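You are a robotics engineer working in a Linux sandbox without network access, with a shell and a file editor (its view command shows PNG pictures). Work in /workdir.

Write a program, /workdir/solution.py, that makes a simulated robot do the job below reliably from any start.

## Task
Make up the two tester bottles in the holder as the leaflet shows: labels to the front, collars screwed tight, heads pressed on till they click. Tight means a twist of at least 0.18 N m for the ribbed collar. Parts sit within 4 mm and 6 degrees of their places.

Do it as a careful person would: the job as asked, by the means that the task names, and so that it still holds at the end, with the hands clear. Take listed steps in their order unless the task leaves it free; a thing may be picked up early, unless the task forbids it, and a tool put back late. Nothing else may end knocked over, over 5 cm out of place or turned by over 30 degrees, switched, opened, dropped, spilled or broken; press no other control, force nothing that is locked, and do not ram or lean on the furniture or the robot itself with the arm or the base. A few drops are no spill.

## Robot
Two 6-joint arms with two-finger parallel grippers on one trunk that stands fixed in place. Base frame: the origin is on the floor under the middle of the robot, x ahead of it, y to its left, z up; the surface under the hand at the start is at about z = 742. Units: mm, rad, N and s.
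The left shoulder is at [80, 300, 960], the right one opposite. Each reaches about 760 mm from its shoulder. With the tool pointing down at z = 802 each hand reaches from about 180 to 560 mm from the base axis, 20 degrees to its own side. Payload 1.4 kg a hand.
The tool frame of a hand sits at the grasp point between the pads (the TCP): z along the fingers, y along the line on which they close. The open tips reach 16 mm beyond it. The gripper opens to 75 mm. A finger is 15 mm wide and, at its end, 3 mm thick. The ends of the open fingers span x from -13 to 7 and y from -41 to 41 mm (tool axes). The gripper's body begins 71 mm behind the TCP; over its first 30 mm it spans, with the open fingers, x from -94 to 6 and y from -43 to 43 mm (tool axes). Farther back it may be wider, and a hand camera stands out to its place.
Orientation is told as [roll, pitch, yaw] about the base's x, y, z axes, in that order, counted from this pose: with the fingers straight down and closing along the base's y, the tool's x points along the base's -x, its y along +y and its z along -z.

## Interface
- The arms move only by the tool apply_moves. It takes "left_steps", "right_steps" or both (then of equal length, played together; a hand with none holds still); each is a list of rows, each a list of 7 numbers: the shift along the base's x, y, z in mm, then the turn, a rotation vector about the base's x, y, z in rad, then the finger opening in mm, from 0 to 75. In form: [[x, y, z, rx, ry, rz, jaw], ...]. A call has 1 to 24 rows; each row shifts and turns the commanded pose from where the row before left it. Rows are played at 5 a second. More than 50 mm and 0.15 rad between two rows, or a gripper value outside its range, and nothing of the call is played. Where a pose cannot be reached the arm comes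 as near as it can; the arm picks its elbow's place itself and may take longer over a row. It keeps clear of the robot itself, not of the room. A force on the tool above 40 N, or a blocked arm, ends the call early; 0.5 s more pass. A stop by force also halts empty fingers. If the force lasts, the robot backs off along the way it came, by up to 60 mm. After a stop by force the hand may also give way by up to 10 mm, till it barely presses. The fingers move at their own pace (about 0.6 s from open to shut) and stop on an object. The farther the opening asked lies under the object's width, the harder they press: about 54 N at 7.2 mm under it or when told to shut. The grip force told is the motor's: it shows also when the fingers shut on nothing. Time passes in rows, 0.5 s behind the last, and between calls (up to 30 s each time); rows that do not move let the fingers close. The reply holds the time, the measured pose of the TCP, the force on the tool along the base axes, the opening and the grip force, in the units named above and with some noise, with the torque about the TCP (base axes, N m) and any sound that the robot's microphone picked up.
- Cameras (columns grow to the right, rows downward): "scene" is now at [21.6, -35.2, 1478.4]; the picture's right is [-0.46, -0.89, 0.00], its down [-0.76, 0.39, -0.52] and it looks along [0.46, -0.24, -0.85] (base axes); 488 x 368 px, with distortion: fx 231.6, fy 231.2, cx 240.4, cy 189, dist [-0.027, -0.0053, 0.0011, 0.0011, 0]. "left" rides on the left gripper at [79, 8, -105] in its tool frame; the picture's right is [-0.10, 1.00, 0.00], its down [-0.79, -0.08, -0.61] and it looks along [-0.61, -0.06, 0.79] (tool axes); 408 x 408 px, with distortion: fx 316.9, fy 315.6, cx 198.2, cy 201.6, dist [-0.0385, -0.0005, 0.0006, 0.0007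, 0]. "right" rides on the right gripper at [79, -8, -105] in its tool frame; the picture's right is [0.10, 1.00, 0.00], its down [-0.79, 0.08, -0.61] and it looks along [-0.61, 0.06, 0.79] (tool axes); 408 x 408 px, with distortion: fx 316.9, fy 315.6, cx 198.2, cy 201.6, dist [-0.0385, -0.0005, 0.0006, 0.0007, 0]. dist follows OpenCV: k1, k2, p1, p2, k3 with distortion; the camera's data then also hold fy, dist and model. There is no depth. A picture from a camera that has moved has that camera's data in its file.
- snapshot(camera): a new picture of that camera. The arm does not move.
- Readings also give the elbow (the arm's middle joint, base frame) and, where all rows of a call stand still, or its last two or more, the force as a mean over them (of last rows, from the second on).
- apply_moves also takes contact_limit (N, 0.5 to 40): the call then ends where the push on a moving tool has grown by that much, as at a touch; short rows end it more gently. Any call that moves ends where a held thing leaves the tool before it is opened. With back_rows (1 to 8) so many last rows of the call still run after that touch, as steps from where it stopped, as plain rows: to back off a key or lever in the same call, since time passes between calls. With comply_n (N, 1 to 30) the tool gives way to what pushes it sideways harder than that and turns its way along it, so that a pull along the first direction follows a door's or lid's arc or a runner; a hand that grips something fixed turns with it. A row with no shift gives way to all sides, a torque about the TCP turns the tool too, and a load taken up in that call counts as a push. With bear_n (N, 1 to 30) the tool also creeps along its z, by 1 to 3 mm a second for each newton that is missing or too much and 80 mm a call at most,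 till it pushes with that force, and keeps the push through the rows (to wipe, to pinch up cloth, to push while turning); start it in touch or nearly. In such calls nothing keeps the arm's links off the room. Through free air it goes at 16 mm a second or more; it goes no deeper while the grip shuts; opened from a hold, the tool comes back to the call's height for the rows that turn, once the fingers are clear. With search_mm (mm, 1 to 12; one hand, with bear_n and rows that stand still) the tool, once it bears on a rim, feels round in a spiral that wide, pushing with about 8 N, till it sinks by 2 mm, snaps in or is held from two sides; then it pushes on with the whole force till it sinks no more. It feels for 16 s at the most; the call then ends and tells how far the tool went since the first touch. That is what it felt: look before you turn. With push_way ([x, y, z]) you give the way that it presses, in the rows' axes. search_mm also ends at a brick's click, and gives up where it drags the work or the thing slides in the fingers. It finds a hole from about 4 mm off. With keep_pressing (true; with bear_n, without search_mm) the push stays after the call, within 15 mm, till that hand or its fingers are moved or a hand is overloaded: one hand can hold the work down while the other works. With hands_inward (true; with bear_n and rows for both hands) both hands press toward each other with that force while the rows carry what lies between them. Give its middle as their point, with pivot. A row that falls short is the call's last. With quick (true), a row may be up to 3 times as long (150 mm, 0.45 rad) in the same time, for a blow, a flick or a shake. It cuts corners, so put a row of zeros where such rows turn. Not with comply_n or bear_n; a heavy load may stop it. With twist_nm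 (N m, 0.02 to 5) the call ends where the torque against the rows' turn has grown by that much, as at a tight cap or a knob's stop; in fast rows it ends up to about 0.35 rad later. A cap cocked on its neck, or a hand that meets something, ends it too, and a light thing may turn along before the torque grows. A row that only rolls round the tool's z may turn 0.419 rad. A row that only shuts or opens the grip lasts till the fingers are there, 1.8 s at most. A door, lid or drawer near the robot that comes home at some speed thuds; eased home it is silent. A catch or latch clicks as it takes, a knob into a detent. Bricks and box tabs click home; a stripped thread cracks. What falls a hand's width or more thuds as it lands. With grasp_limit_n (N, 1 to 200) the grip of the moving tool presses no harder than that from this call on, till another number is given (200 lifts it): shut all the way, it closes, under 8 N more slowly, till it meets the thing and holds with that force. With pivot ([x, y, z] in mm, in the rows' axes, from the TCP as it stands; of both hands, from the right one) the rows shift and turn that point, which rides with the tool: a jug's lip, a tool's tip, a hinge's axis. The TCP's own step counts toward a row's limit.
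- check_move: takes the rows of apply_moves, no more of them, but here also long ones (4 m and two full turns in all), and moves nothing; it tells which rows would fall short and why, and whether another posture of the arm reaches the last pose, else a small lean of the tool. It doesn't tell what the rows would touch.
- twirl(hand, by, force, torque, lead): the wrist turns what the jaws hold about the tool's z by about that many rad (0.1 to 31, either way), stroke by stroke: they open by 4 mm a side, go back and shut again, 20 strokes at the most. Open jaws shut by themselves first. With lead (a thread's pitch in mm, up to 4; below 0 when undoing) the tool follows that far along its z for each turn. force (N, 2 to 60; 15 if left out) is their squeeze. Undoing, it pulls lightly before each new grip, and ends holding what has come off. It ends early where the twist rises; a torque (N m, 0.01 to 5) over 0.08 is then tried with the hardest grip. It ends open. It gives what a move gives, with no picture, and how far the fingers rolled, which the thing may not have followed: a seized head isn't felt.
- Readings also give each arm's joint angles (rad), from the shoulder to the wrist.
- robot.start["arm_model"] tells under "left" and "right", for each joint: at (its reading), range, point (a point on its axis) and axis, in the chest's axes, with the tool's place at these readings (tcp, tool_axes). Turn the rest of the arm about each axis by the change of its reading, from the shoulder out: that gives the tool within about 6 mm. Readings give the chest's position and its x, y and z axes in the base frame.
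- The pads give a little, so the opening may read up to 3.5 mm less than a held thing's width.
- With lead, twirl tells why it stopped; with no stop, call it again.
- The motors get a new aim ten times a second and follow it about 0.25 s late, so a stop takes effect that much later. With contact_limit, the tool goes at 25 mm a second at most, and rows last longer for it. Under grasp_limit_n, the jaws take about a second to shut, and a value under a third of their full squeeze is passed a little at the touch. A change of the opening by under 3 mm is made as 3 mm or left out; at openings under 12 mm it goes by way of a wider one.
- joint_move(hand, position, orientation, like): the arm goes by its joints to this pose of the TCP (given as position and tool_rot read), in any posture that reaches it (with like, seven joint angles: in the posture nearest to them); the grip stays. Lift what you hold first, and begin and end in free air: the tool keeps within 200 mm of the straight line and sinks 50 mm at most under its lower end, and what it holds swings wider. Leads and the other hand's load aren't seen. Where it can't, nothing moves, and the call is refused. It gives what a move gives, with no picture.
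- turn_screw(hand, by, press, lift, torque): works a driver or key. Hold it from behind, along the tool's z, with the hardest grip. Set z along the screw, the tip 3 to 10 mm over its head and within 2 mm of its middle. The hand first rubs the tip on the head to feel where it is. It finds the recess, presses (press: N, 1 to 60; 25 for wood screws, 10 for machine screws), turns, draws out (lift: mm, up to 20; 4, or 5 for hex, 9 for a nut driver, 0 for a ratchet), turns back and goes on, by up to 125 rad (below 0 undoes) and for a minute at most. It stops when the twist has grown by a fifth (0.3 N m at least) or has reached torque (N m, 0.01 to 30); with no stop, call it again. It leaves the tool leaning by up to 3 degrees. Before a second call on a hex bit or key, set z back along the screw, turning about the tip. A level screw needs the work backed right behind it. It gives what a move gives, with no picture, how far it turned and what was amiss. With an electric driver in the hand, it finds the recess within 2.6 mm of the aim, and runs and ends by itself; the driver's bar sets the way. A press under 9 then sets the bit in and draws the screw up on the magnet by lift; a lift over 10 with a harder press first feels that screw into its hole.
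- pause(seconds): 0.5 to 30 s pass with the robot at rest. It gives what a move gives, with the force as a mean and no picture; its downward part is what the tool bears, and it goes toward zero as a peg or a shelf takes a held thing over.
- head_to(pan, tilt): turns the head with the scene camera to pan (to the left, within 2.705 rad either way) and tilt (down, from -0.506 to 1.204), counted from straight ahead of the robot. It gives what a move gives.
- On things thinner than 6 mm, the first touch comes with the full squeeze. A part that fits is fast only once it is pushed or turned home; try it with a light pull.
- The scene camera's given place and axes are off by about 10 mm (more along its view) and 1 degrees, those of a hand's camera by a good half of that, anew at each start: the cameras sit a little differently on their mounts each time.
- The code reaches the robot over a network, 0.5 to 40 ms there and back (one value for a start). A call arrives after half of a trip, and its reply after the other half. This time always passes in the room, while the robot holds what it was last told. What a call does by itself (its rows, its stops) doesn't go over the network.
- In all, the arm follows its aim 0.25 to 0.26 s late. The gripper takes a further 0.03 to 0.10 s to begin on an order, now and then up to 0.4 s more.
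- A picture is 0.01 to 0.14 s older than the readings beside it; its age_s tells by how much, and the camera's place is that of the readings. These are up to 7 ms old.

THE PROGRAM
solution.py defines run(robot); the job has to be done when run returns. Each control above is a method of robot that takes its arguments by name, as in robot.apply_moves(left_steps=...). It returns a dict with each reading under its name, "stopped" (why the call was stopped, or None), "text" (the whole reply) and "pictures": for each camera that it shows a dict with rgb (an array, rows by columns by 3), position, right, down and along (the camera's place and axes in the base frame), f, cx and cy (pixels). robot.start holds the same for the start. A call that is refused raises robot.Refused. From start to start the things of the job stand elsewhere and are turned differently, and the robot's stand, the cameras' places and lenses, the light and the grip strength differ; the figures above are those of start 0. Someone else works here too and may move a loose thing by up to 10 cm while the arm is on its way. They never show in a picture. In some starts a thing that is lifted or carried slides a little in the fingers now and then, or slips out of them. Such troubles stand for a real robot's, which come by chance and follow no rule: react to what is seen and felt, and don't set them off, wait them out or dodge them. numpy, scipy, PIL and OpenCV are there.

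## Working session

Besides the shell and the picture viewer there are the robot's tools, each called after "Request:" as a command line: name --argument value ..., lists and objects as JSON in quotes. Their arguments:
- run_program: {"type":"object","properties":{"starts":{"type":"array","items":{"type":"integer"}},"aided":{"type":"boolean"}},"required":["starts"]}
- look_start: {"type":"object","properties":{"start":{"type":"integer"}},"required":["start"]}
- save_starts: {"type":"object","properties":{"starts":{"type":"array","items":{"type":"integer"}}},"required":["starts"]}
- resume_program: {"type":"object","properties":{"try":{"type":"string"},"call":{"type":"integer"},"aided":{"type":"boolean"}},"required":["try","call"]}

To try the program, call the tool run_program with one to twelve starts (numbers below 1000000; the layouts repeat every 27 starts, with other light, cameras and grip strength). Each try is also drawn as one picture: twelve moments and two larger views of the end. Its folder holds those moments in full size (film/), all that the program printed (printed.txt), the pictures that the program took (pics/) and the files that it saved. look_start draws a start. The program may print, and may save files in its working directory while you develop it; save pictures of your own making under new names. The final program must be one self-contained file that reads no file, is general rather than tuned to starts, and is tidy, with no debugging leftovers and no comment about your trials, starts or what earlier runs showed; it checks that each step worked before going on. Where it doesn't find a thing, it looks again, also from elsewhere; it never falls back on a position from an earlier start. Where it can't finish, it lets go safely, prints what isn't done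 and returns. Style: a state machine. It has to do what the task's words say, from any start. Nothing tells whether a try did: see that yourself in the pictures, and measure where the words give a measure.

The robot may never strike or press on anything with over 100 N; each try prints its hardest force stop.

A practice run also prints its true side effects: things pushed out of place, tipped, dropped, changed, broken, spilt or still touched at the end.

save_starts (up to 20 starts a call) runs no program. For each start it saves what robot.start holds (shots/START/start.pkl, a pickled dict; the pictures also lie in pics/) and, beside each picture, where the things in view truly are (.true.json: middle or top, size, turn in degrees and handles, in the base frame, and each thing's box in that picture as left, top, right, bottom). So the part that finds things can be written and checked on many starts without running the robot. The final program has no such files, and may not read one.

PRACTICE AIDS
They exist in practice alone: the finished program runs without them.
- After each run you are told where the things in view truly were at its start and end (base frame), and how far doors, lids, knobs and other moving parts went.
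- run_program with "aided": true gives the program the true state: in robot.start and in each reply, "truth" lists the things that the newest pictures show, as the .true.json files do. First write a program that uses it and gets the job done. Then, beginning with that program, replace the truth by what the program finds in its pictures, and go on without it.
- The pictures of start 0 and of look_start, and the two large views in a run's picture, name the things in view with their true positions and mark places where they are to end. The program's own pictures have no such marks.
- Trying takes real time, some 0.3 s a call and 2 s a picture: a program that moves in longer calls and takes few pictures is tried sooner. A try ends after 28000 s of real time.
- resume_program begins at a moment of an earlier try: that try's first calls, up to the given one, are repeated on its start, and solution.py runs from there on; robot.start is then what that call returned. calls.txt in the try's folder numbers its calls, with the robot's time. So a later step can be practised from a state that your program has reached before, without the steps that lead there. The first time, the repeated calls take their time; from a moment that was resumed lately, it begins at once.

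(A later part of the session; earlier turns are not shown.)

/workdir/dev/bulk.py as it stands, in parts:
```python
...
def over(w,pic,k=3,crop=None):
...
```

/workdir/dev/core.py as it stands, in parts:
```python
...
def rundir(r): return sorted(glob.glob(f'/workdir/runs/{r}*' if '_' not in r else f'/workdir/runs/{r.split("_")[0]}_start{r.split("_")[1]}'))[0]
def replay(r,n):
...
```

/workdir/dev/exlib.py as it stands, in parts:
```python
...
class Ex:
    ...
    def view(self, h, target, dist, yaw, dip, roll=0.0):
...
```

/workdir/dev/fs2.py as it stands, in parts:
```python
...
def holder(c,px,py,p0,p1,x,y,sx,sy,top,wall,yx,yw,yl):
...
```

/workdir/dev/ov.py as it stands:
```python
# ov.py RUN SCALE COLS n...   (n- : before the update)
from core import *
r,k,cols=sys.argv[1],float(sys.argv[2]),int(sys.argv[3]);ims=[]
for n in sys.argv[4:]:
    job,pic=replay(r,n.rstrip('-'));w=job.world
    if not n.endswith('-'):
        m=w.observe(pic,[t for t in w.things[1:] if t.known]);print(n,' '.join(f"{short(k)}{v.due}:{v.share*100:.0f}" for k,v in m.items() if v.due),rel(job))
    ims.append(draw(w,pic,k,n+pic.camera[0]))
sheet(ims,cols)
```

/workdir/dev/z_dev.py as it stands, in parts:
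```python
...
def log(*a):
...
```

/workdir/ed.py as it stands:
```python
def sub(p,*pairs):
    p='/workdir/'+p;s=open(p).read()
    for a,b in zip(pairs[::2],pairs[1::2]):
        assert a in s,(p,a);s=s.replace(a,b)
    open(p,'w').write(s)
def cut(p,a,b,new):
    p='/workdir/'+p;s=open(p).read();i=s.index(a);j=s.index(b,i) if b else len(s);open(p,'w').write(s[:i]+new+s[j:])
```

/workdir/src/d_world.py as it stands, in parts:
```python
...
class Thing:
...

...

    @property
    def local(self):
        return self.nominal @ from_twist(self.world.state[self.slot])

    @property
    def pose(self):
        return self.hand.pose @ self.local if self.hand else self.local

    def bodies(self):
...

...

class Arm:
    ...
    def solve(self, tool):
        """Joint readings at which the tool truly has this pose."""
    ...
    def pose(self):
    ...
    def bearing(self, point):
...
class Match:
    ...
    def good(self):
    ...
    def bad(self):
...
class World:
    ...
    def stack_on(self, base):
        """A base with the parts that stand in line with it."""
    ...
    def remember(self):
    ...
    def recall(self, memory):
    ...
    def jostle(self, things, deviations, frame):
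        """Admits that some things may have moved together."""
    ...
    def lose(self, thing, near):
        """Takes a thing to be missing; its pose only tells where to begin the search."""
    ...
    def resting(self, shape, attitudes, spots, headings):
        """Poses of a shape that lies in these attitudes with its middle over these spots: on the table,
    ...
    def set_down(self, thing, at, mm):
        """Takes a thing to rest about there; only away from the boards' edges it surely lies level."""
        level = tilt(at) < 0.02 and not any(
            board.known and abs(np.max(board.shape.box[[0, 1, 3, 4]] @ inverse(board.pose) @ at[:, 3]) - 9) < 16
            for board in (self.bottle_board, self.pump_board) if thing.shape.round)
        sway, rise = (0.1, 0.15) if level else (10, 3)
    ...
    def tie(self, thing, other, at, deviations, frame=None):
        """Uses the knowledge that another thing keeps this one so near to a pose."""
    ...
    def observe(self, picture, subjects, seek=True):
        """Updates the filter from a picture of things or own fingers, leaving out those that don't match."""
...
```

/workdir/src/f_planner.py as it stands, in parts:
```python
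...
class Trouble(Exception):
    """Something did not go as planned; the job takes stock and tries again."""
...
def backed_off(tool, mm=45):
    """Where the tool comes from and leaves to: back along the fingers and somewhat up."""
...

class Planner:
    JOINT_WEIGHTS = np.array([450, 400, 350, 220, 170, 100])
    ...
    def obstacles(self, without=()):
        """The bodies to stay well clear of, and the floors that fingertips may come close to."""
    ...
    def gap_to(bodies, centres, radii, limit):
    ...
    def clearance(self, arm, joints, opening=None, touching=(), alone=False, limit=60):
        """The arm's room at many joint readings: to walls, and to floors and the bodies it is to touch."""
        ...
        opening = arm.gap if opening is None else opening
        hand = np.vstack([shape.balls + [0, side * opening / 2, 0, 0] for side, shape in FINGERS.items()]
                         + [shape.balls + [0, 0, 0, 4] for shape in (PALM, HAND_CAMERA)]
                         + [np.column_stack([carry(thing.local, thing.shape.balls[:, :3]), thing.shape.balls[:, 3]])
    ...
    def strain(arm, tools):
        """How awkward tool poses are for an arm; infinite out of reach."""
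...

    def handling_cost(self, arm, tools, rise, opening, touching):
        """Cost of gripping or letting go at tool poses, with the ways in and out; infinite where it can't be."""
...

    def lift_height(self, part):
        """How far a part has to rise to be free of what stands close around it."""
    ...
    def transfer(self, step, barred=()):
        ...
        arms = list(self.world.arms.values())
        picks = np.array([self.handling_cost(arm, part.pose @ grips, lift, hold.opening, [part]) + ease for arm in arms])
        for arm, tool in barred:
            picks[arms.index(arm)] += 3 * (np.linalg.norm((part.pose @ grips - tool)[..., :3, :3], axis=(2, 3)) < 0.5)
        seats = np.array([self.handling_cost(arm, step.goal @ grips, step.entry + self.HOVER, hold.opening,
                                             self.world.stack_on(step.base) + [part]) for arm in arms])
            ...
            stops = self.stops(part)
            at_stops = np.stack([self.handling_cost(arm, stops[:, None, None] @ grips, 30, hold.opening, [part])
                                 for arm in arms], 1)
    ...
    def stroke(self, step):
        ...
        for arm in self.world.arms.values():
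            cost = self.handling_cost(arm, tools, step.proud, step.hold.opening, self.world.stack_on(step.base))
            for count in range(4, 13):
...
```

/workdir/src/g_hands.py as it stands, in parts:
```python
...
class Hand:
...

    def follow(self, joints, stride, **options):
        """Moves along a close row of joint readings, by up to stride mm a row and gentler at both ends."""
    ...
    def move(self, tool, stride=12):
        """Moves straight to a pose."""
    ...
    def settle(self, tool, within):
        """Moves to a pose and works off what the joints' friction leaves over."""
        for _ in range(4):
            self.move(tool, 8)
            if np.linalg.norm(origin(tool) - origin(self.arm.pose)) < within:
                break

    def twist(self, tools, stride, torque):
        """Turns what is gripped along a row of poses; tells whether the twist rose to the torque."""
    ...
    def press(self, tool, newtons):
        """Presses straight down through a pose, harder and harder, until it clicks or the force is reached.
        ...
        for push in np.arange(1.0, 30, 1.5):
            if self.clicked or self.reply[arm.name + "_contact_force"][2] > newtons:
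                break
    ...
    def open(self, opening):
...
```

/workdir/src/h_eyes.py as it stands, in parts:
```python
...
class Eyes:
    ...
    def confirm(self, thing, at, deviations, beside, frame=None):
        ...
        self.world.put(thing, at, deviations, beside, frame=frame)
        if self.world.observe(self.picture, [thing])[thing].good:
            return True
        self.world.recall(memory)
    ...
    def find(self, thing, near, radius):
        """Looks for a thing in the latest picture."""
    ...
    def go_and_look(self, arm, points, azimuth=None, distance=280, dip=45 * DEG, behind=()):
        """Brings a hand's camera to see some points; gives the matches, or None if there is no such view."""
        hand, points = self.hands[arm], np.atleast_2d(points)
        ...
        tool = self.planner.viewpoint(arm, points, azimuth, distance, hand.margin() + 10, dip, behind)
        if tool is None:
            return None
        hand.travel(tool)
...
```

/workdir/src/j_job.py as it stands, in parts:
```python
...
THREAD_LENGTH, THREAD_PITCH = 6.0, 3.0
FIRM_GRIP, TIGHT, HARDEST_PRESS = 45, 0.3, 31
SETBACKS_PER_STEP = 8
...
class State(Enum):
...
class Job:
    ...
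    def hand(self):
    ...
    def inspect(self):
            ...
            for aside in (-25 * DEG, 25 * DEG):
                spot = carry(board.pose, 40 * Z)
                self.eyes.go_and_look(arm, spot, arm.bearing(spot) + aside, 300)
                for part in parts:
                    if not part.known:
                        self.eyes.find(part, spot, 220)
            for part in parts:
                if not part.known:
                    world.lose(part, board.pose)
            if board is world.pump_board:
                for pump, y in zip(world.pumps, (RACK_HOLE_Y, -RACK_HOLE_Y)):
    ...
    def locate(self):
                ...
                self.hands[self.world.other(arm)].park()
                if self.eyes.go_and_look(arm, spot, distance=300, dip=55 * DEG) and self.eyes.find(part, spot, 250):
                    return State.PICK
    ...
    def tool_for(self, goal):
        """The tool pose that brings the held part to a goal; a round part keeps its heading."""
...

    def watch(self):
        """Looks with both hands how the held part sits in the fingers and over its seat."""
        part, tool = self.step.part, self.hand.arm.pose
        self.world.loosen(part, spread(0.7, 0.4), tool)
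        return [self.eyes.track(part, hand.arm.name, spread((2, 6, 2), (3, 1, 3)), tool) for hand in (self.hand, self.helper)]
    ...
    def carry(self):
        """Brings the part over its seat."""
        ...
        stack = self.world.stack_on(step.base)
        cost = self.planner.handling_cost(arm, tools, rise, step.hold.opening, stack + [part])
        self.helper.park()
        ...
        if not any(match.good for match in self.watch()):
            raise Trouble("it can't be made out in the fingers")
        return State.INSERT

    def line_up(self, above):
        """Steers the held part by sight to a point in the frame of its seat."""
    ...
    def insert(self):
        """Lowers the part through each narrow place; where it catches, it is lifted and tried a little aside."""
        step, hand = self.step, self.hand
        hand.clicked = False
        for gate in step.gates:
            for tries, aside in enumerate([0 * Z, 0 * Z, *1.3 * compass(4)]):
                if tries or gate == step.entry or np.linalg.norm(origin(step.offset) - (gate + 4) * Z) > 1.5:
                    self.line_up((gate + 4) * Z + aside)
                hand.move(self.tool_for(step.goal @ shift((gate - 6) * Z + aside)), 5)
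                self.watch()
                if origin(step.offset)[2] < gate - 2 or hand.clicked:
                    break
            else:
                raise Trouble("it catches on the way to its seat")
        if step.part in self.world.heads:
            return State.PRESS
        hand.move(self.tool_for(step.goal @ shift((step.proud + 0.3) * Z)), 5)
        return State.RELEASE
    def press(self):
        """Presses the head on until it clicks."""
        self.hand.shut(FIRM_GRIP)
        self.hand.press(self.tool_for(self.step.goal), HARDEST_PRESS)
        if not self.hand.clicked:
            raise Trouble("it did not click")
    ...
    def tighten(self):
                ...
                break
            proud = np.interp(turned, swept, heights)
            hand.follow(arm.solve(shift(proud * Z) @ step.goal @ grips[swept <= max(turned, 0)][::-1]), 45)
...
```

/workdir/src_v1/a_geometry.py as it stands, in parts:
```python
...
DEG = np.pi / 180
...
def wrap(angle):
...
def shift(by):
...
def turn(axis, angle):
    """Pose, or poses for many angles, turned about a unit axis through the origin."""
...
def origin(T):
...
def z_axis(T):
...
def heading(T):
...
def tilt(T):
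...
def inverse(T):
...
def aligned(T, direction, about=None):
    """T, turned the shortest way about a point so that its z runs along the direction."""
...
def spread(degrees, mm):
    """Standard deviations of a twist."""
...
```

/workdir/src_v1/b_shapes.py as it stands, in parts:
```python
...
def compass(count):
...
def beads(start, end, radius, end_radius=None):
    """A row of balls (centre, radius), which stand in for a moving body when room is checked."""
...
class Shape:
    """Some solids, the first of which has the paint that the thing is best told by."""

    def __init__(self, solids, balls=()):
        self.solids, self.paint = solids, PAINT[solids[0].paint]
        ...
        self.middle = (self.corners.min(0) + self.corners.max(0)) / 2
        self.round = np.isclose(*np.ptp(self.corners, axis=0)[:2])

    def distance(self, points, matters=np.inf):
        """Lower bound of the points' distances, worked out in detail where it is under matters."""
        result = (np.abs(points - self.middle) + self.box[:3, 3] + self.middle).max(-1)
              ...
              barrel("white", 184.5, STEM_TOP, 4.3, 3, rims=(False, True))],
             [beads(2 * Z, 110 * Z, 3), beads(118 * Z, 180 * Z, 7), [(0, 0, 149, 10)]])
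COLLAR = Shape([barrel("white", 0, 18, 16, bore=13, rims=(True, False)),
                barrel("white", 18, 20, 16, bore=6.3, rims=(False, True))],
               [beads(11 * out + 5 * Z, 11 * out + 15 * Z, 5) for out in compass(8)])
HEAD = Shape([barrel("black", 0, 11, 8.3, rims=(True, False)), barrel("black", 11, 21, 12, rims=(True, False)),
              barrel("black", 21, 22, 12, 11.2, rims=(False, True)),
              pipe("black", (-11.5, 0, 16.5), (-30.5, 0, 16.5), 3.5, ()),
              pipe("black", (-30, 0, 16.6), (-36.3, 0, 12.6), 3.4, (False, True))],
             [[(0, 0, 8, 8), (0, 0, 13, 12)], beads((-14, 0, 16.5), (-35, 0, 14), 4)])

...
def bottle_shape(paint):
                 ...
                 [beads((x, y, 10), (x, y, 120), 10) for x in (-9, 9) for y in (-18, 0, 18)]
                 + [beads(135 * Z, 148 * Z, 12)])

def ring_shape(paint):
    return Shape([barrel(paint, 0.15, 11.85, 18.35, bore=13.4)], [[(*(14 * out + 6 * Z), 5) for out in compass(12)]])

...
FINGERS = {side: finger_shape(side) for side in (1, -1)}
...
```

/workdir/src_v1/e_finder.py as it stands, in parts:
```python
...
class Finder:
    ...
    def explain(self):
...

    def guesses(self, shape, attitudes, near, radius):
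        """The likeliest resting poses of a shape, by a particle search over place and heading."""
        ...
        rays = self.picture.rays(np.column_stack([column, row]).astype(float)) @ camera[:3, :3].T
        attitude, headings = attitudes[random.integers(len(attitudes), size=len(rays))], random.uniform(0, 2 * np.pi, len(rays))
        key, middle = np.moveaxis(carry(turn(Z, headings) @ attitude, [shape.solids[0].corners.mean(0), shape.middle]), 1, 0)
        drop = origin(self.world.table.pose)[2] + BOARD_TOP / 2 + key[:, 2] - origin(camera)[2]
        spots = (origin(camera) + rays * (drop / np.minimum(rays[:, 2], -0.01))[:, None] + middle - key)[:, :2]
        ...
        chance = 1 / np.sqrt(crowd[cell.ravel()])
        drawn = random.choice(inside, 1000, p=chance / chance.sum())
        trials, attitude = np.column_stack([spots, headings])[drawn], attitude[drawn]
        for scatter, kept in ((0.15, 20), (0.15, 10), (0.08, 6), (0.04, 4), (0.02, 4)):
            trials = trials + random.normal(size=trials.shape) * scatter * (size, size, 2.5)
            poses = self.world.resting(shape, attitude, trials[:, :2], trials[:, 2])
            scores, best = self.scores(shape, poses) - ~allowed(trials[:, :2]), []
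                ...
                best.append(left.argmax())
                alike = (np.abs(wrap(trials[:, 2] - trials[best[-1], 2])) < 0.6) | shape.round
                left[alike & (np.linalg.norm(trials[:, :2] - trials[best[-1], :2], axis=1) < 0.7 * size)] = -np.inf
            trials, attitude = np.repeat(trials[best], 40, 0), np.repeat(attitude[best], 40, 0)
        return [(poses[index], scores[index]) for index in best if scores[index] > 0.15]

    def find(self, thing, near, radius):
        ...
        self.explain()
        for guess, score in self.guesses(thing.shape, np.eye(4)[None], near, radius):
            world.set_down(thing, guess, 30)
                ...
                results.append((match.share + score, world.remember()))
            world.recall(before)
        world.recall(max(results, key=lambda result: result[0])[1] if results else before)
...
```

```bash
cd /workdir && for s in 0 1 2 4; do ls -l --time-style=+%T runs/024_start$s/st/p001.pkl runs/024_start$s/log.txt | awk '{printf "%s ", $6}'; echo; done; cat dev/core.py; grep -B3 'find he1' runs/024_start[02]/log.txt | cut -c1-70; python3 dev/ov.py 024_0 1.4 2 12 13
```

```text
03:01:42 02:41:07 
03:11:42 02:41:07 
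02:59:39 02:41:07 
03:07:36 02:41:07 
import glob,os
os.environ.setdefault('OMP_NUM_THREADS','1');os.environ.setdefault('OPENBLAS_NUM_THREADS','1')
for _f in sorted(glob.glob('/workdir/src/[a-y]_*.py'))+['/workdir/dev/z_dev.py']: exec(compile(open(_f).read(),_f,'exec'))
np.set_printoptions(suppress=True,linewidth=200,precision=2)
L=_L;load=_load;short=_short;rel=_rel;true=_true
def rundir(r): return sorted(glob.glob(f'/workdir/runs/{r}*' if '_' not in r else f'/workdir/runs/{r.split("_")[0]}_start{r.split("_")[1]}'))[0]
def replay(r,n):
    d=rundir(r);job=_load(f'{d}/st/p{int(n):03d}.job',None);_L['job']=job
    cam,data,_L['truth']=pickle.load(open(f'{d}/st/p{int(n):03d}.pkl','rb'));data['rgb']=cv2.imdecode(data['rgb'],1)
    pic=Picture(cam,data);pic.rgb=data['rgb'];arm=job.world.arms.get(cam)
    for t,c in zip(job.world.bottles,COLOURS): t.shape=bottle_shape(c)
    for t,c in zip(job.world.rings,COLOURS): t.shape=ring_shape(c)
    if arm: arm.move_to(pic.read_pose@inverse(arm.read_mount))
    job.eyes.picture=pic
    return job,pic
def draw(w,pic,k=1.5,label=''):
    im=cv2.resize(pic.rgb,None,fx=k,fy=k,interpolation=cv2.INTER_CUBIC)
    ts=[t for t in w.things[1:] if t.known]
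    if ts:
        o=w.outline(pic,ts)[0]
        for p in ((o.pixel+.5)*k-.5).round().astype(int): im[p[1],p[0]]=(255,255,0) if im[p[1],p[0]].mean()<150 else (255,0,0)
    if pic.camera!='scene': im=np.ascontiguousarray(im[::-1,::-1])
    cv2.putText(im,label,(3,14),0,.5,(0,255,255),1);return im
def sheet(ims,cols):
    H=max(i.shape[0] for i in ims);W=max(i.shape[1] for i in ims)
    ims=[np.pad(i,((0,H-i.shape[0]),(0,W-i.shape[1]),(0,0))) for i in ims];cols=min(cols,len(ims));ims+=[ims[0]*0]*(-len(ims)%cols)
    cv2.imwrite('/tmp/m.png',np.vstack([np.hstack(ims[i:i+cols]) for i in range(0,len(ims),cols)])[...,::-1])
runs/024_start0/log.txt-  find co0 True [ 342.9 -379.3  750.4] h100 t0
runs/024_start0/log.txt-  find co1 True [ 330.3 -429.9  750.4] h142 t0
runs/024_start0/log.txt-  find he0 True [ 317.9 -478.5  750.3] h-15 t0
runs/024_start0/log.txt:  find he1 True [ 395.4 -512.7  750.4] h46 t0 
--
runs/024_start2/log.txt-  find co0 True [ 372.7 -323.7  749.6] h-177 t
runs/024_start2/log.txt-  find co1 True [ 381.9 -272.1  749.7] h55 t0 
runs/024_start2/log.txt-  find he0 True [ 360.1 -385.8  749.7] h-67 t0
runs/024_start2/log.txt:  find he1 True [ 438.3 -431.   749.7] h-60 t0
12 ho222:78 pubo383:78  T[ 2.32 -1.95  0.39] T[ 1.8  -2.2   0.37]
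13 ho199:75 pubo328:89 co071:83 co1100:83 he076:88 he168:42  T[ 2.6  -2.04  0.48] T[ 1.98 -2.14  0.42]
```

View /tmp/m.png

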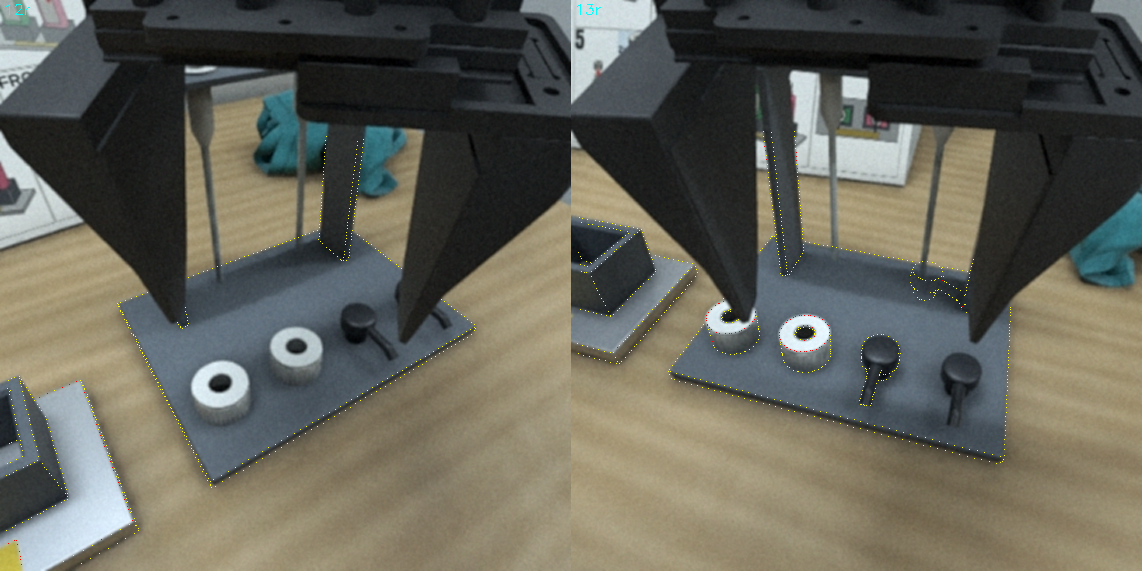

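```bash
cd /workdir && python3 - <<'P'
from ed import *
sub('src/b_shapes.py','''    """Some solids, the first of which has the paint that the thing is best told by."""

    def __init__(self, solids, balls=()):''','''    """Some solids, the first of which has the paint that the thing is best told by. Besides upright, it
    can rest with any of the directions in ups pointing up."""

    def __init__(self, solids, balls=(), ups=()):''',
'''        self.round = np.isclose(*np.ptp(self.corners, axis=0)[:2])
''','''        self.round = np.isclose(*np.ptp(self.corners, axis=0)[:2])
        turns = np.array([inverse(aligned(np.eye(4), np.array(up))) for up in (Z, *ups)])
        self.attitudes = shift(-carry(turns, self.corners).min(1) * Z) @ turns
''',
'''[(0, 0, 149, 10)]])''','''[(0, 0, 149, 10)]], [(1, 0, 0.06), (1, 0, -0.2)])''',
'''for out in compass(8)])''','''for out in compass(8)], [X, -Z])''',
'''beads((-14, 0, 16.5), (-35, 0, 14), 4)])''','''beads((-14, 0, 16.5), (-35, 0, 14), 4)],
             [(0.24, 1, 0), (0.24, -1, 0), -Z, (0.34, 0, 1)])''',
'''[beads(135 * Z, 148 * Z, 12)])''','''[beads(135 * Z, 148 * Z, 12)], [X, -X, Y, -Y])''',
'''for out in compass(12)]])''','''for out in compass(12)]], [X])''')
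sub('src/e_finder.py','def guesses(self, shape, attitudes, near, radius):','def guesses(self, shape, near, radius):',
'''        attitude, headings = attitudes[random.integers(len(attitudes), size=len(rays))], random.uniform(0, 2 * np.pi, len(rays))
        key, middle = np.moveaxis(carry(turn(Z, headings) @ attitude, [shape.solids[0].corners.mean(0), shape.middle]), 1, 0)
''','''        attitude = random.integers(-1, len(shape.attitudes), len(rays)).clip(0)
        headings = random.uniform(0, 2 * np.pi, len(rays))
        key, middle = np.moveaxis(carry(turn(Z, headings) @ shape.attitudes[attitude],
                                        [shape.solids[0].corners.mean(0), shape.middle]), 1, 0)
''','random.choice(inside, 1000,','random.choice(inside, 700 + 300 * len(shape.attitudes),',
'((0.15, 20), (0.15, 10), (0.08, 6), (0.04, 4), (0.02, 4))','((0.15, 30), (0.15, 16), (0.08, 10), (0.04, 8), (0.02, 6))',
'self.world.resting(shape, attitude,','self.world.resting(shape, shape.attitudes[attitude],',
'alike = (np.abs(wrap(trials[:, 2] - trials[best[-1], 2])) < 0.6) | shape.round','''spins = shape.round and abs(shape.attitudes[attitude[best[-1]], 2, 2]) > 0.9
                alike = ((np.abs(wrap(trials[:, 2] - trials[best[-1], 2])) < 0.6) | spins) & (attitude == attitude[best[-1]])''',
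'self.guesses(thing.shape, np.eye(4)[None], near, radius)','self.guesses(thing.shape, near, radius)')
P
cat > dev/t5.py <<'P'
# t5.py RUN... : all finder candidates in the first pictures against the truth
from core import *
import re
rows=[]
for r in sys.argv[1:]:
    txt=open(rundir(r)+'/log.txt').read();txt=txt[txt.index('== INSPECT'):txt.index('== CHOOSE')]
    ps=sorted({int(n) for n in re.findall(r'\n  p(\d+) ',txt)})
    for n,groups in ((ps[1],'r'),(ps[2],'r'),(ps[6],'ch'),(ps[7],'ch')):
        job,pic=replay(r,n);w=job.world
        ts=[t for g in groups for t in dict(r=w.rings,c=w.collars,h=w.heads)[g]]
        for t in ts: t.known=False
        w.observe(pic,[t for t in w.things[1:] if t.known])
        extra=[w.pumps[0],w.pumps[1]] if groups=='ch' else []
        for e,s,nm in zip(extra,(COLLAR,HEAD),('collar','head')): e.shape=s;e.name=nm
        for t in ts+extra:
            F=Finder(w,pic);F.explain();mem=w.remember();res=[]
            for g,sc in F.guesses(t.shape,origin((w.bottle_board if groups=='r' else w.pump_board).pose),220):
                w.set_down(t,g,30);m=w.observe(pic,[t],seek=False)[t];x=true(t)
                d=np.linalg.norm((carry(t.pose,t.shape.middle)-x['centre'])[:2]) if x else 99
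                dy=0 if t.shape.round or not x else wrap(heading(t.pose)-(x['yaw']+90)*DEG)/DEG
                ok=d<16 and abs(dy)<15 and abs(tilt(t.pose)/DEG-x['tilt'])<8
                sc2=F.scores(t.shape,t.pose[None])[0]
                res.append((m.share+sc2,f"{'OK' if ok else 'near' if d<22 else 'X'}({m.due},{m.share:.2f},{sc2:.2f},t{tilt(t.pose)/DEG:.0f})",w.remember(),ok));w.recall(mem)
            res.sort(key=lambda x:-x[0]);good=[x for x in res if x[3]];bad=[x for x in res if not x[3]]
            print(r,n,t.name[:6],*[x[1] for x in good[:1]+bad[:1]],'<<<' if good and bad and bad[0][0]>good[0][0] else '')
            if good: w.recall(good[0][2])
P
cd dev; time python3 t5.py 024_0 024_1 024_2 024_4 | awk 'NF>3' | paste - - | column -t -s$'\t'
```

```text
bash: column: command not found

real	0m56.854s
user	0m43.742s
sys	0m4.972s
```

```bash
cd /workdir/dev; python3 t5.py 024_0 024_1 024_2 024_4 | awk 'NF>3' | sed 's/024_//'
```

```text
0 7 green  OK(132,0.88,0.67,t16) 
0 7 pink r OK(97,0.91,0.93,t16) 
0 8 green  OK(149,0.89,0.82,t17) 
0 8 pink r OK(141,0.75,0.97,t15) 
0 12 collar OK(115,0.82,0.84,t0) near(133,0.54,0.74,t180) 
0 12 collar OK(107,0.82,0.80,t0) near(127,0.53,0.75,t180) 
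0 12 head OK(80,0.83,0.77,t0) near(77,0.47,0.71,t90) 
0 12 head X(62,0.62,0.59,t80) 
0 12 collar X(90,0.59,0.23,t94) 
0 12 head X(47,0.55,0.64,t0) 
0 13 collar OK(96,0.82,0.77,t0) near(81,0.50,0.79,t90) 
0 13 collar OK(70,0.84,0.54,t0) near(48,0.64,0.63,t98) 
0 13 head OK(73,0.87,0.87,t0) 
0 13 head OK(75,0.88,0.74,t0) X(55,0.48,0.73,t90) 
0 13 head X(45,0.71,0.74,t37) 
1 7 green  OK(145,0.82,0.86,t18) 
1 7 pink r OK(117,0.94,0.89,t0) 
1 8 green  OK(140,0.91,0.86,t18) 
1 8 pink r OK(118,0.92,0.92,t0) near(113,0.67,0.84,t85) 
1 12 collar OK(80,0.87,0.94,t28) near(87,0.63,0.84,t97) 
1 12 collar OK(101,0.83,0.82,t0) near(87,0.49,0.80,t90) 
1 12 head OK(75,0.80,0.80,t8) near(76,0.51,0.66,t90) 
1 12 head near(38,0.76,0.37,t19) 
1 12 collar X(34,0.82,0.14,t98) 
1 12 head OK(68,0.89,0.76,t0) near(76,0.64,0.62,t176) 
1 13 collar OK(88,0.80,0.73,t0) near(66,0.53,0.76,t90) 
1 13 collar X(46,0.65,0.26,t73) 
1 13 head OK(72,0.85,0.75,t2) near(103,0.62,0.60,t165) 
1 13 head OK(77,0.88,0.72,t0) near(62,0.70,0.65,t6) 
1 13 collar X(53,0.35,0.53,t0) 
1 13 head X(45,0.47,0.67,t19) 
2 7 green  OK(129,0.96,0.87,t0) 
2 7 pink r OK(68,0.97,0.79,t1) 
2 8 green  OK(134,0.91,0.92,t0) 
2 8 pink r OK(133,0.93,0.96,t1) 
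2 12 collar OK(108,0.78,0.84,t0) near(130,0.53,0.79,t180) 
2 12 collar OK(107,0.81,0.82,t0) near(130,0.55,0.77,t180) 
2 12 head near(60,0.47,0.81,t90) 
2 12 head OK(51,0.89,0.79,t19) near(52,0.55,0.78,t19) 
2 12 head X(52,0.54,0.61,t0) 
2 13 collar OK(93,0.77,0.62,t0) near(86,0.52,0.68,t90) 
2 13 collar OK(45,0.86,0.41,t0) near(39,0.77,0.33,t88) 
2 13 head OK(60,0.94,0.95,t20) near(76,0.81,0.82,t15) 
2 13 head OK(77,0.90,0.91,t0) near(77,0.80,0.82,t15) 
2 13 head X(4,1.00,0.18,t0) 
4 7 pink r OK(128,0.94,0.95,t0) 
4 8 pink r OK(58,0.88,0.54,t0) near(50,0.53,0.55,t90) 
4 12 collar OK(98,0.76,0.71,t0) near(49,0.68,0.71,t89) 
4 12 collar OK(60,0.83,0.66,t0) near(45,0.67,0.67,t90) 
4 12 head OK(73,0.90,0.80,t0) 
4 12 head X(55,0.49,0.57,t19) 
4 12 head OK(54,0.92,0.56,t0) X(68,0.51,0.60,t90) 
4 13 collar OK(88,0.82,0.56,t0) near(89,0.48,0.54,t90) 
4 13 collar near(29,0.53,0.60,t90) 
4 13 head OK(84,0.88,0.84,t0) near(64,0.87,0.71,t16) 
4 13 head near(62,0.95,0.66,t11) 
4 13 collar near(46,0.55,0.60,t90) 
4 13 head OK(76,0.92,0.80,t0) near(64,0.91,0.68,t15) 
```

```bash
cd /workdir && python3 - <<'P'
from ed import *
sub('src/e_finder.py','return [(poses[index], scores[index]) for index in best if scores[index] > 0.15]','return [poses[index] for index in best if scores[index] > 0.15]')
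cut('src/e_finder.py','        for guess, score in','            world.recall(before)','''        for guess in self.guesses(thing.shape, near, radius):
            world.set_down(thing, guess, 30)
            match = world.observe(self.picture, [thing], seek=False)[thing]
            score = self.scores(thing.shape, thing.pose[None])[0] - 0.08 * (tilt(guess) > 45 * DEG)
            if match.share + score > 1.05 if self.picture.camera == "scene" else match.sure and score > 0.4:
                results.append((match.share + score, world.remember()))
''')
sub('src/d_world.py','''    @property
    def good(self):''','''    @property
    def sure(self):
        return self.due >= 30 and self.share >= 0.72

    @property
    def good(self):''',
'''        level = tilt(at) < 0.02 and not any(
            board.known and abs(np.max(board.shape.box[[0, 1, 3, 4]] @ inverse(board.pose) @ at[:, 3]) - 9) < 16
            for board in (self.bottle_board, self.pump_board) if thing.shape.round)''',
'''        level = tilt(at) < 0.02 and not any(
            board.known and abs(np.max(board.shape.box[[0, 1, 3, 4]] @ inverse(board.pose) @ at[:, 3]) - 9) < 16
            for board in (self.bottle_board, self.pump_board) if thing not in self.fixtures + self.bottles)''')
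sub('src/h_eyes.py','[thing])[thing].good:\n            return True','[thing])[thing].sure:\n            return True')
cut('src/f_planner.py','    def handling_cost','    def lift_height','''    def handling_cost(self, arm, tools, rise, hold, touching):
        """Cost of gripping or letting go at tool poses, with the ways in and out; infinite where it can't be."""
        ways = np.stack([tools, backed_off(tools, 20), backed_off(tools), shift(rise / 2 * Z) @ tools, shift(rise * Z) @ tools])
        cost = self.strain(arm, ways).max(0)
        able = np.isfinite(cost)
        if able.any():
            walls, floors = np.min(self.clearance(arm, arm.solve(ways[:, able]), hold.opening, touching, True, 20), 1)
            shut = finger_balls(hold.width)
            floors = np.minimum(floors, self.gap_to(self.obstacles()[1], carry(tools[able], shut[:, :3]), shut[:, 3], 20))
            cost[able] += np.where((walls > 1.5) & (floors > 0), 8 / np.maximum(walls, 1) + 3 / np.clip(floors, 0.3, 3) - 1, np.inf)
        return cost

''')
sub('src/f_planner.py','''[shape.balls + [0, side * opening / 2, 0, 0] for side, shape in FINGERS.items()]
                         + [shape''','''[finger_balls(opening)] + [shape''',
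'''class Planner:''','''def finger_balls(opening):
    return np.vstack([shape.balls + [0, side * opening / 2, 0, 0] for side, shape in FINGERS.items()])


class Planner:''','lift, hold.opening,','lift, hold,','self.HOVER, hold.opening,','self.HOVER, hold,','30, hold.opening,','30, hold,','step.proud, step.hold.opening,','step.proud, step.hold,')
sub('src/g_hands.py','''        """Moves to a pose and works off what the joints' friction leaves over."""
        for _ in range(4):
            self.move(tool, 8)
            if np.linalg.norm(origin(tool) - origin(self.arm.pose)) < within:
                break
''','''        """Moves to a pose and works off what the joints' friction leaves over; it stays higher if it bears on something."""
        for _ in range(4):
            self.move(tool, 8)
            if self.bearing() > 7:
                tool = shift(1.5 * Z) @ tool
            elif np.linalg.norm((origin(tool) - origin(self.arm.pose)) * [1, 1, 0.5]) < within:
                break
''','''self.reply[arm.name + "_contact_force"][2] > newtons''','self.bearing() > newtons',
'''    def follow(self''','''    def bearing(self):
        """The force with which the tool presses down."""
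        return self.reply[self.arm.name + "_contact_force"][2]

    def follow(self''')
sub('src/j_job.py','rise, step.hold.opening, stack','rise, step.hold, stack',
'''                self.eyes.go_and_look(arm, spot, arm.bearing(spot) + aside, 300)
                for part in parts:
                    if not part.known:
                        self.eyes.find(part, spot, 220)
            for part in parts:
                if not part.known:
                    world.lose(part, board.pose)
''','''                matches = self.eyes.go_and_look(arm, spot, arm.bearing(spot) + aside, 300)
                for part in parts:
                    if not part.known or matches[part].due > 30 and not matches[part].good:
                        world.lose(part, board.pose)
                        self.eyes.find(part, spot, 220)
''','carry(board.pose, 40 * Z)','carry(board.pose, 60 * Z)',
'''    def watch(self):
        """Looks with both hands how the held part sits in the fingers and over its seat."""
        part, tool = self.step.part, self.hand.arm.pose
''','''    def watch(self, sway=0.0):
        """Looks with both hands how the held part sits in the fingers and over its base, which a touch may sway."""
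        world, part, base, tool = self.world, self.step.part, self.step.base, self.hand.arm.pose
        if base in world.bottles:
            world.jostle(world.stack_on(base), spread((0.5, 0.5, 0.3), (0.3, 0.3, 0)), base.pose)
            world.tie(base, world.holder, aligned(base.pose, z_axis(world.holder.pose)), spread((sway + 0.1, sway + 0.1, 90), 100))
''',
'''                hand.move(self.tool_for(step.goal @ shift((gate - 6) * Z + aside)), 5)
                self.watch()
                if origin(step.offset)[2] < gate - 2 or hand.clicked:
                    break
            else:
                raise Trouble("it catches on the way to its seat")
        if step.part in self.world.heads:
            return State.PRESS
''','''                hand.move(self.tool_for(step.goal @ shift((gate - 6) * Z + aside)), 5)
                self.watch(sway=2)
                if origin(step.offset)[2] < gate - 2:
                    break
            else:
                raise Trouble("it catches on the way to its seat")
''','''        hand.clicked = False
''','',
'''        self.hand.shut(FIRM_GRIP)
        self.hand.press(self.tool_for(self.step.goal), HARDEST_PRESS)
        if not self.hand.clicked:''','''        step, hand = self.step, self.hand
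        hand.shut(FIRM_GRIP)
        hand.clicked = False
        self.line_up((step.entry + 3) * Z)
        hand.move(self.tool_for(step.goal @ shift((step.entry - 2) * Z)), 3)
        hand.press(self.tool_for(step.goal), HARDEST_PRESS)
        if not hand.clicked:''',
'''fingers")
        return State.INSERT''','''fingers")
        return State.PRESS if part in self.world.heads else State.INSERT''',
'''            hand.shut(FIRM_GRIP)
            start = arm.pose
            resisted = hand.twist(shift(-0.7 * Z) @ tools, 12 if resisted else 29, TIGHT)''',
'''            grip, stride, torque = PROVING if resisted else SCREWING
            hand.shut(grip)
            start = arm.pose
            resisted = hand.twist(shift(-0.7 * Z * (proud > 0)) @ tools, stride, torque)''',
'''            proud = np.interp(turned, swept, heights)''','''            proud = 0.0 if resisted else heights[-1]''',
'''FIRM_GRIP, TIGHT, HARDEST_PRESS = 45, 0.3, 31''','''FIRM_GRIP, HARDEST_PRESS = 45, 31
SCREWING, PROVING = (40, 29, 0.45), (24, 11, 0.24)  # grip force, pace, and the twist that ends a stroke''',
'if self.eyes.go_and_look(arm, spot, distance=300, dip=55 * DEG) and','if self.eyes.go_and_look(arm, spot + 40 * Z, distance=280, dip=55 * DEG) and')
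sub('src/h_eyes.py','gives the matches, or None if there is no such view."""','gives the matches, none if there is no such view."""','''        if tool is None:
            return None''','''        if tool is None:
            return collections.defaultdict(Match)''')
P
./mk.sh; head -20 dev/t4.py; cd dev; time python3 t4.py | tail -32 | cut -c1-170
```

```text
import core
from core import *
import pickle,sys,time,json
core.DEBUG=len(sys.argv)==2
def truth(s):
    return json.load(open(f'../shots/{s}/pics/000_scene.true.json'))['things']
NM={'holder':'bottle holder','green ring':'green neck ring','pink ring':'pink neck ring','collar':'ribbed collar','head':'pump head'}
for s in sys.argv[1:]:
    st=pickle.load(open(f'../shots/{s}/start.pkl','rb'));w=World(st);pic=Picture('scene',st['pictures']['scene']);F=Finder(w,pic);t0=time.time();o=''
    for t in [w.holder,w.pump_board,*w.bottles,w.bottle_board,*w.rings,*w.collars,*w.heads]:
        ok=F.find(t,origin(w.holder.pose) if w.holder.known else np.array([450,0,0]),450)
        T=[x for x in truth(s) if x['name']==NM.get(t.name,t.name)]
        n=''.join(x[:2] for x in t.name.split())
        if not ok: o+=f' {n}:--'+'!'*bool(T);continue
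        if not T: o+=f' {n}:?';continue
        c=carry(t.pose,t.shape.middle);x=min(T,key=lambda x:np.linalg.norm(c-x['centre']))
        o+=f" {n}:{np.linalg.norm(c-x['centre']):.0f}"+('' if t.shape.round else f"/{wrap(heading(t.pose)-(x['yaw']+90)*DEG)/DEG:.0f}")
    print(s,'%.0fs'%(time.time()-t0),o)
real	0m0.293s
user	0m0.252s
sys	0m0.043s
```

```bash
cd /workdir/dev; sed -i 's/,w.bottle_board,\*w.rings,\*w.collars,\*w.heads\]/]/; s|/DEG:.0f}")$|/DEG:.0f}")+"L"*int(tilt(t.pose)>.5)|' t4.py; python3 t4.py $(seq 0 26) | sed -E 's/ ho:\S+ pubo:\S+//; s/ [0-9]+s//' | paste - - -
```

```text
0  grbo:12/3 pibo:10/3	1  grbo:10/-2 pibo:11/-1	2  grbo:6/0 pibo:3/-1
3  grbo:13/1 pibo:14/1	4  grbo:9/0 pibo:10/1	5  grbo:21/2 pibo:25/-131
6  grbo:24/1 pibo:25/4	7  grbo:3/1 pibo:5/1	8  grbo:13/-0 pibo:13/9
9  grbo:15/-1 pibo:17/0	10  grbo:24/179 pibo:22/-56	11  grbo:14/4 pibo:14/2
12  grbo:--! pibo:--!	13  grbo:79/0L pibo:--!	14  grbo:14/2 pibo:17/-1
15  grbo:17/2 pibo:23/180	16  grbo:20/-1 pibo:22/1	17  grbo:24/1 pibo:27/2
18  grbo:17/1 pibo:16/-138	19  grbo:35/-5 pibo:39/-2	20  grbo:13/-1 pibo:19/-7
21  grbo:--! pibo:--!	22  grbo:12/-2 pibo:12/-1	23  grbo:11/-9 pibo:--!
24  grbo:12/1 pibo:14/-3	25  grbo:20/178 pibo:21/1	26  grbo:26/2 pibo:26/-2
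```

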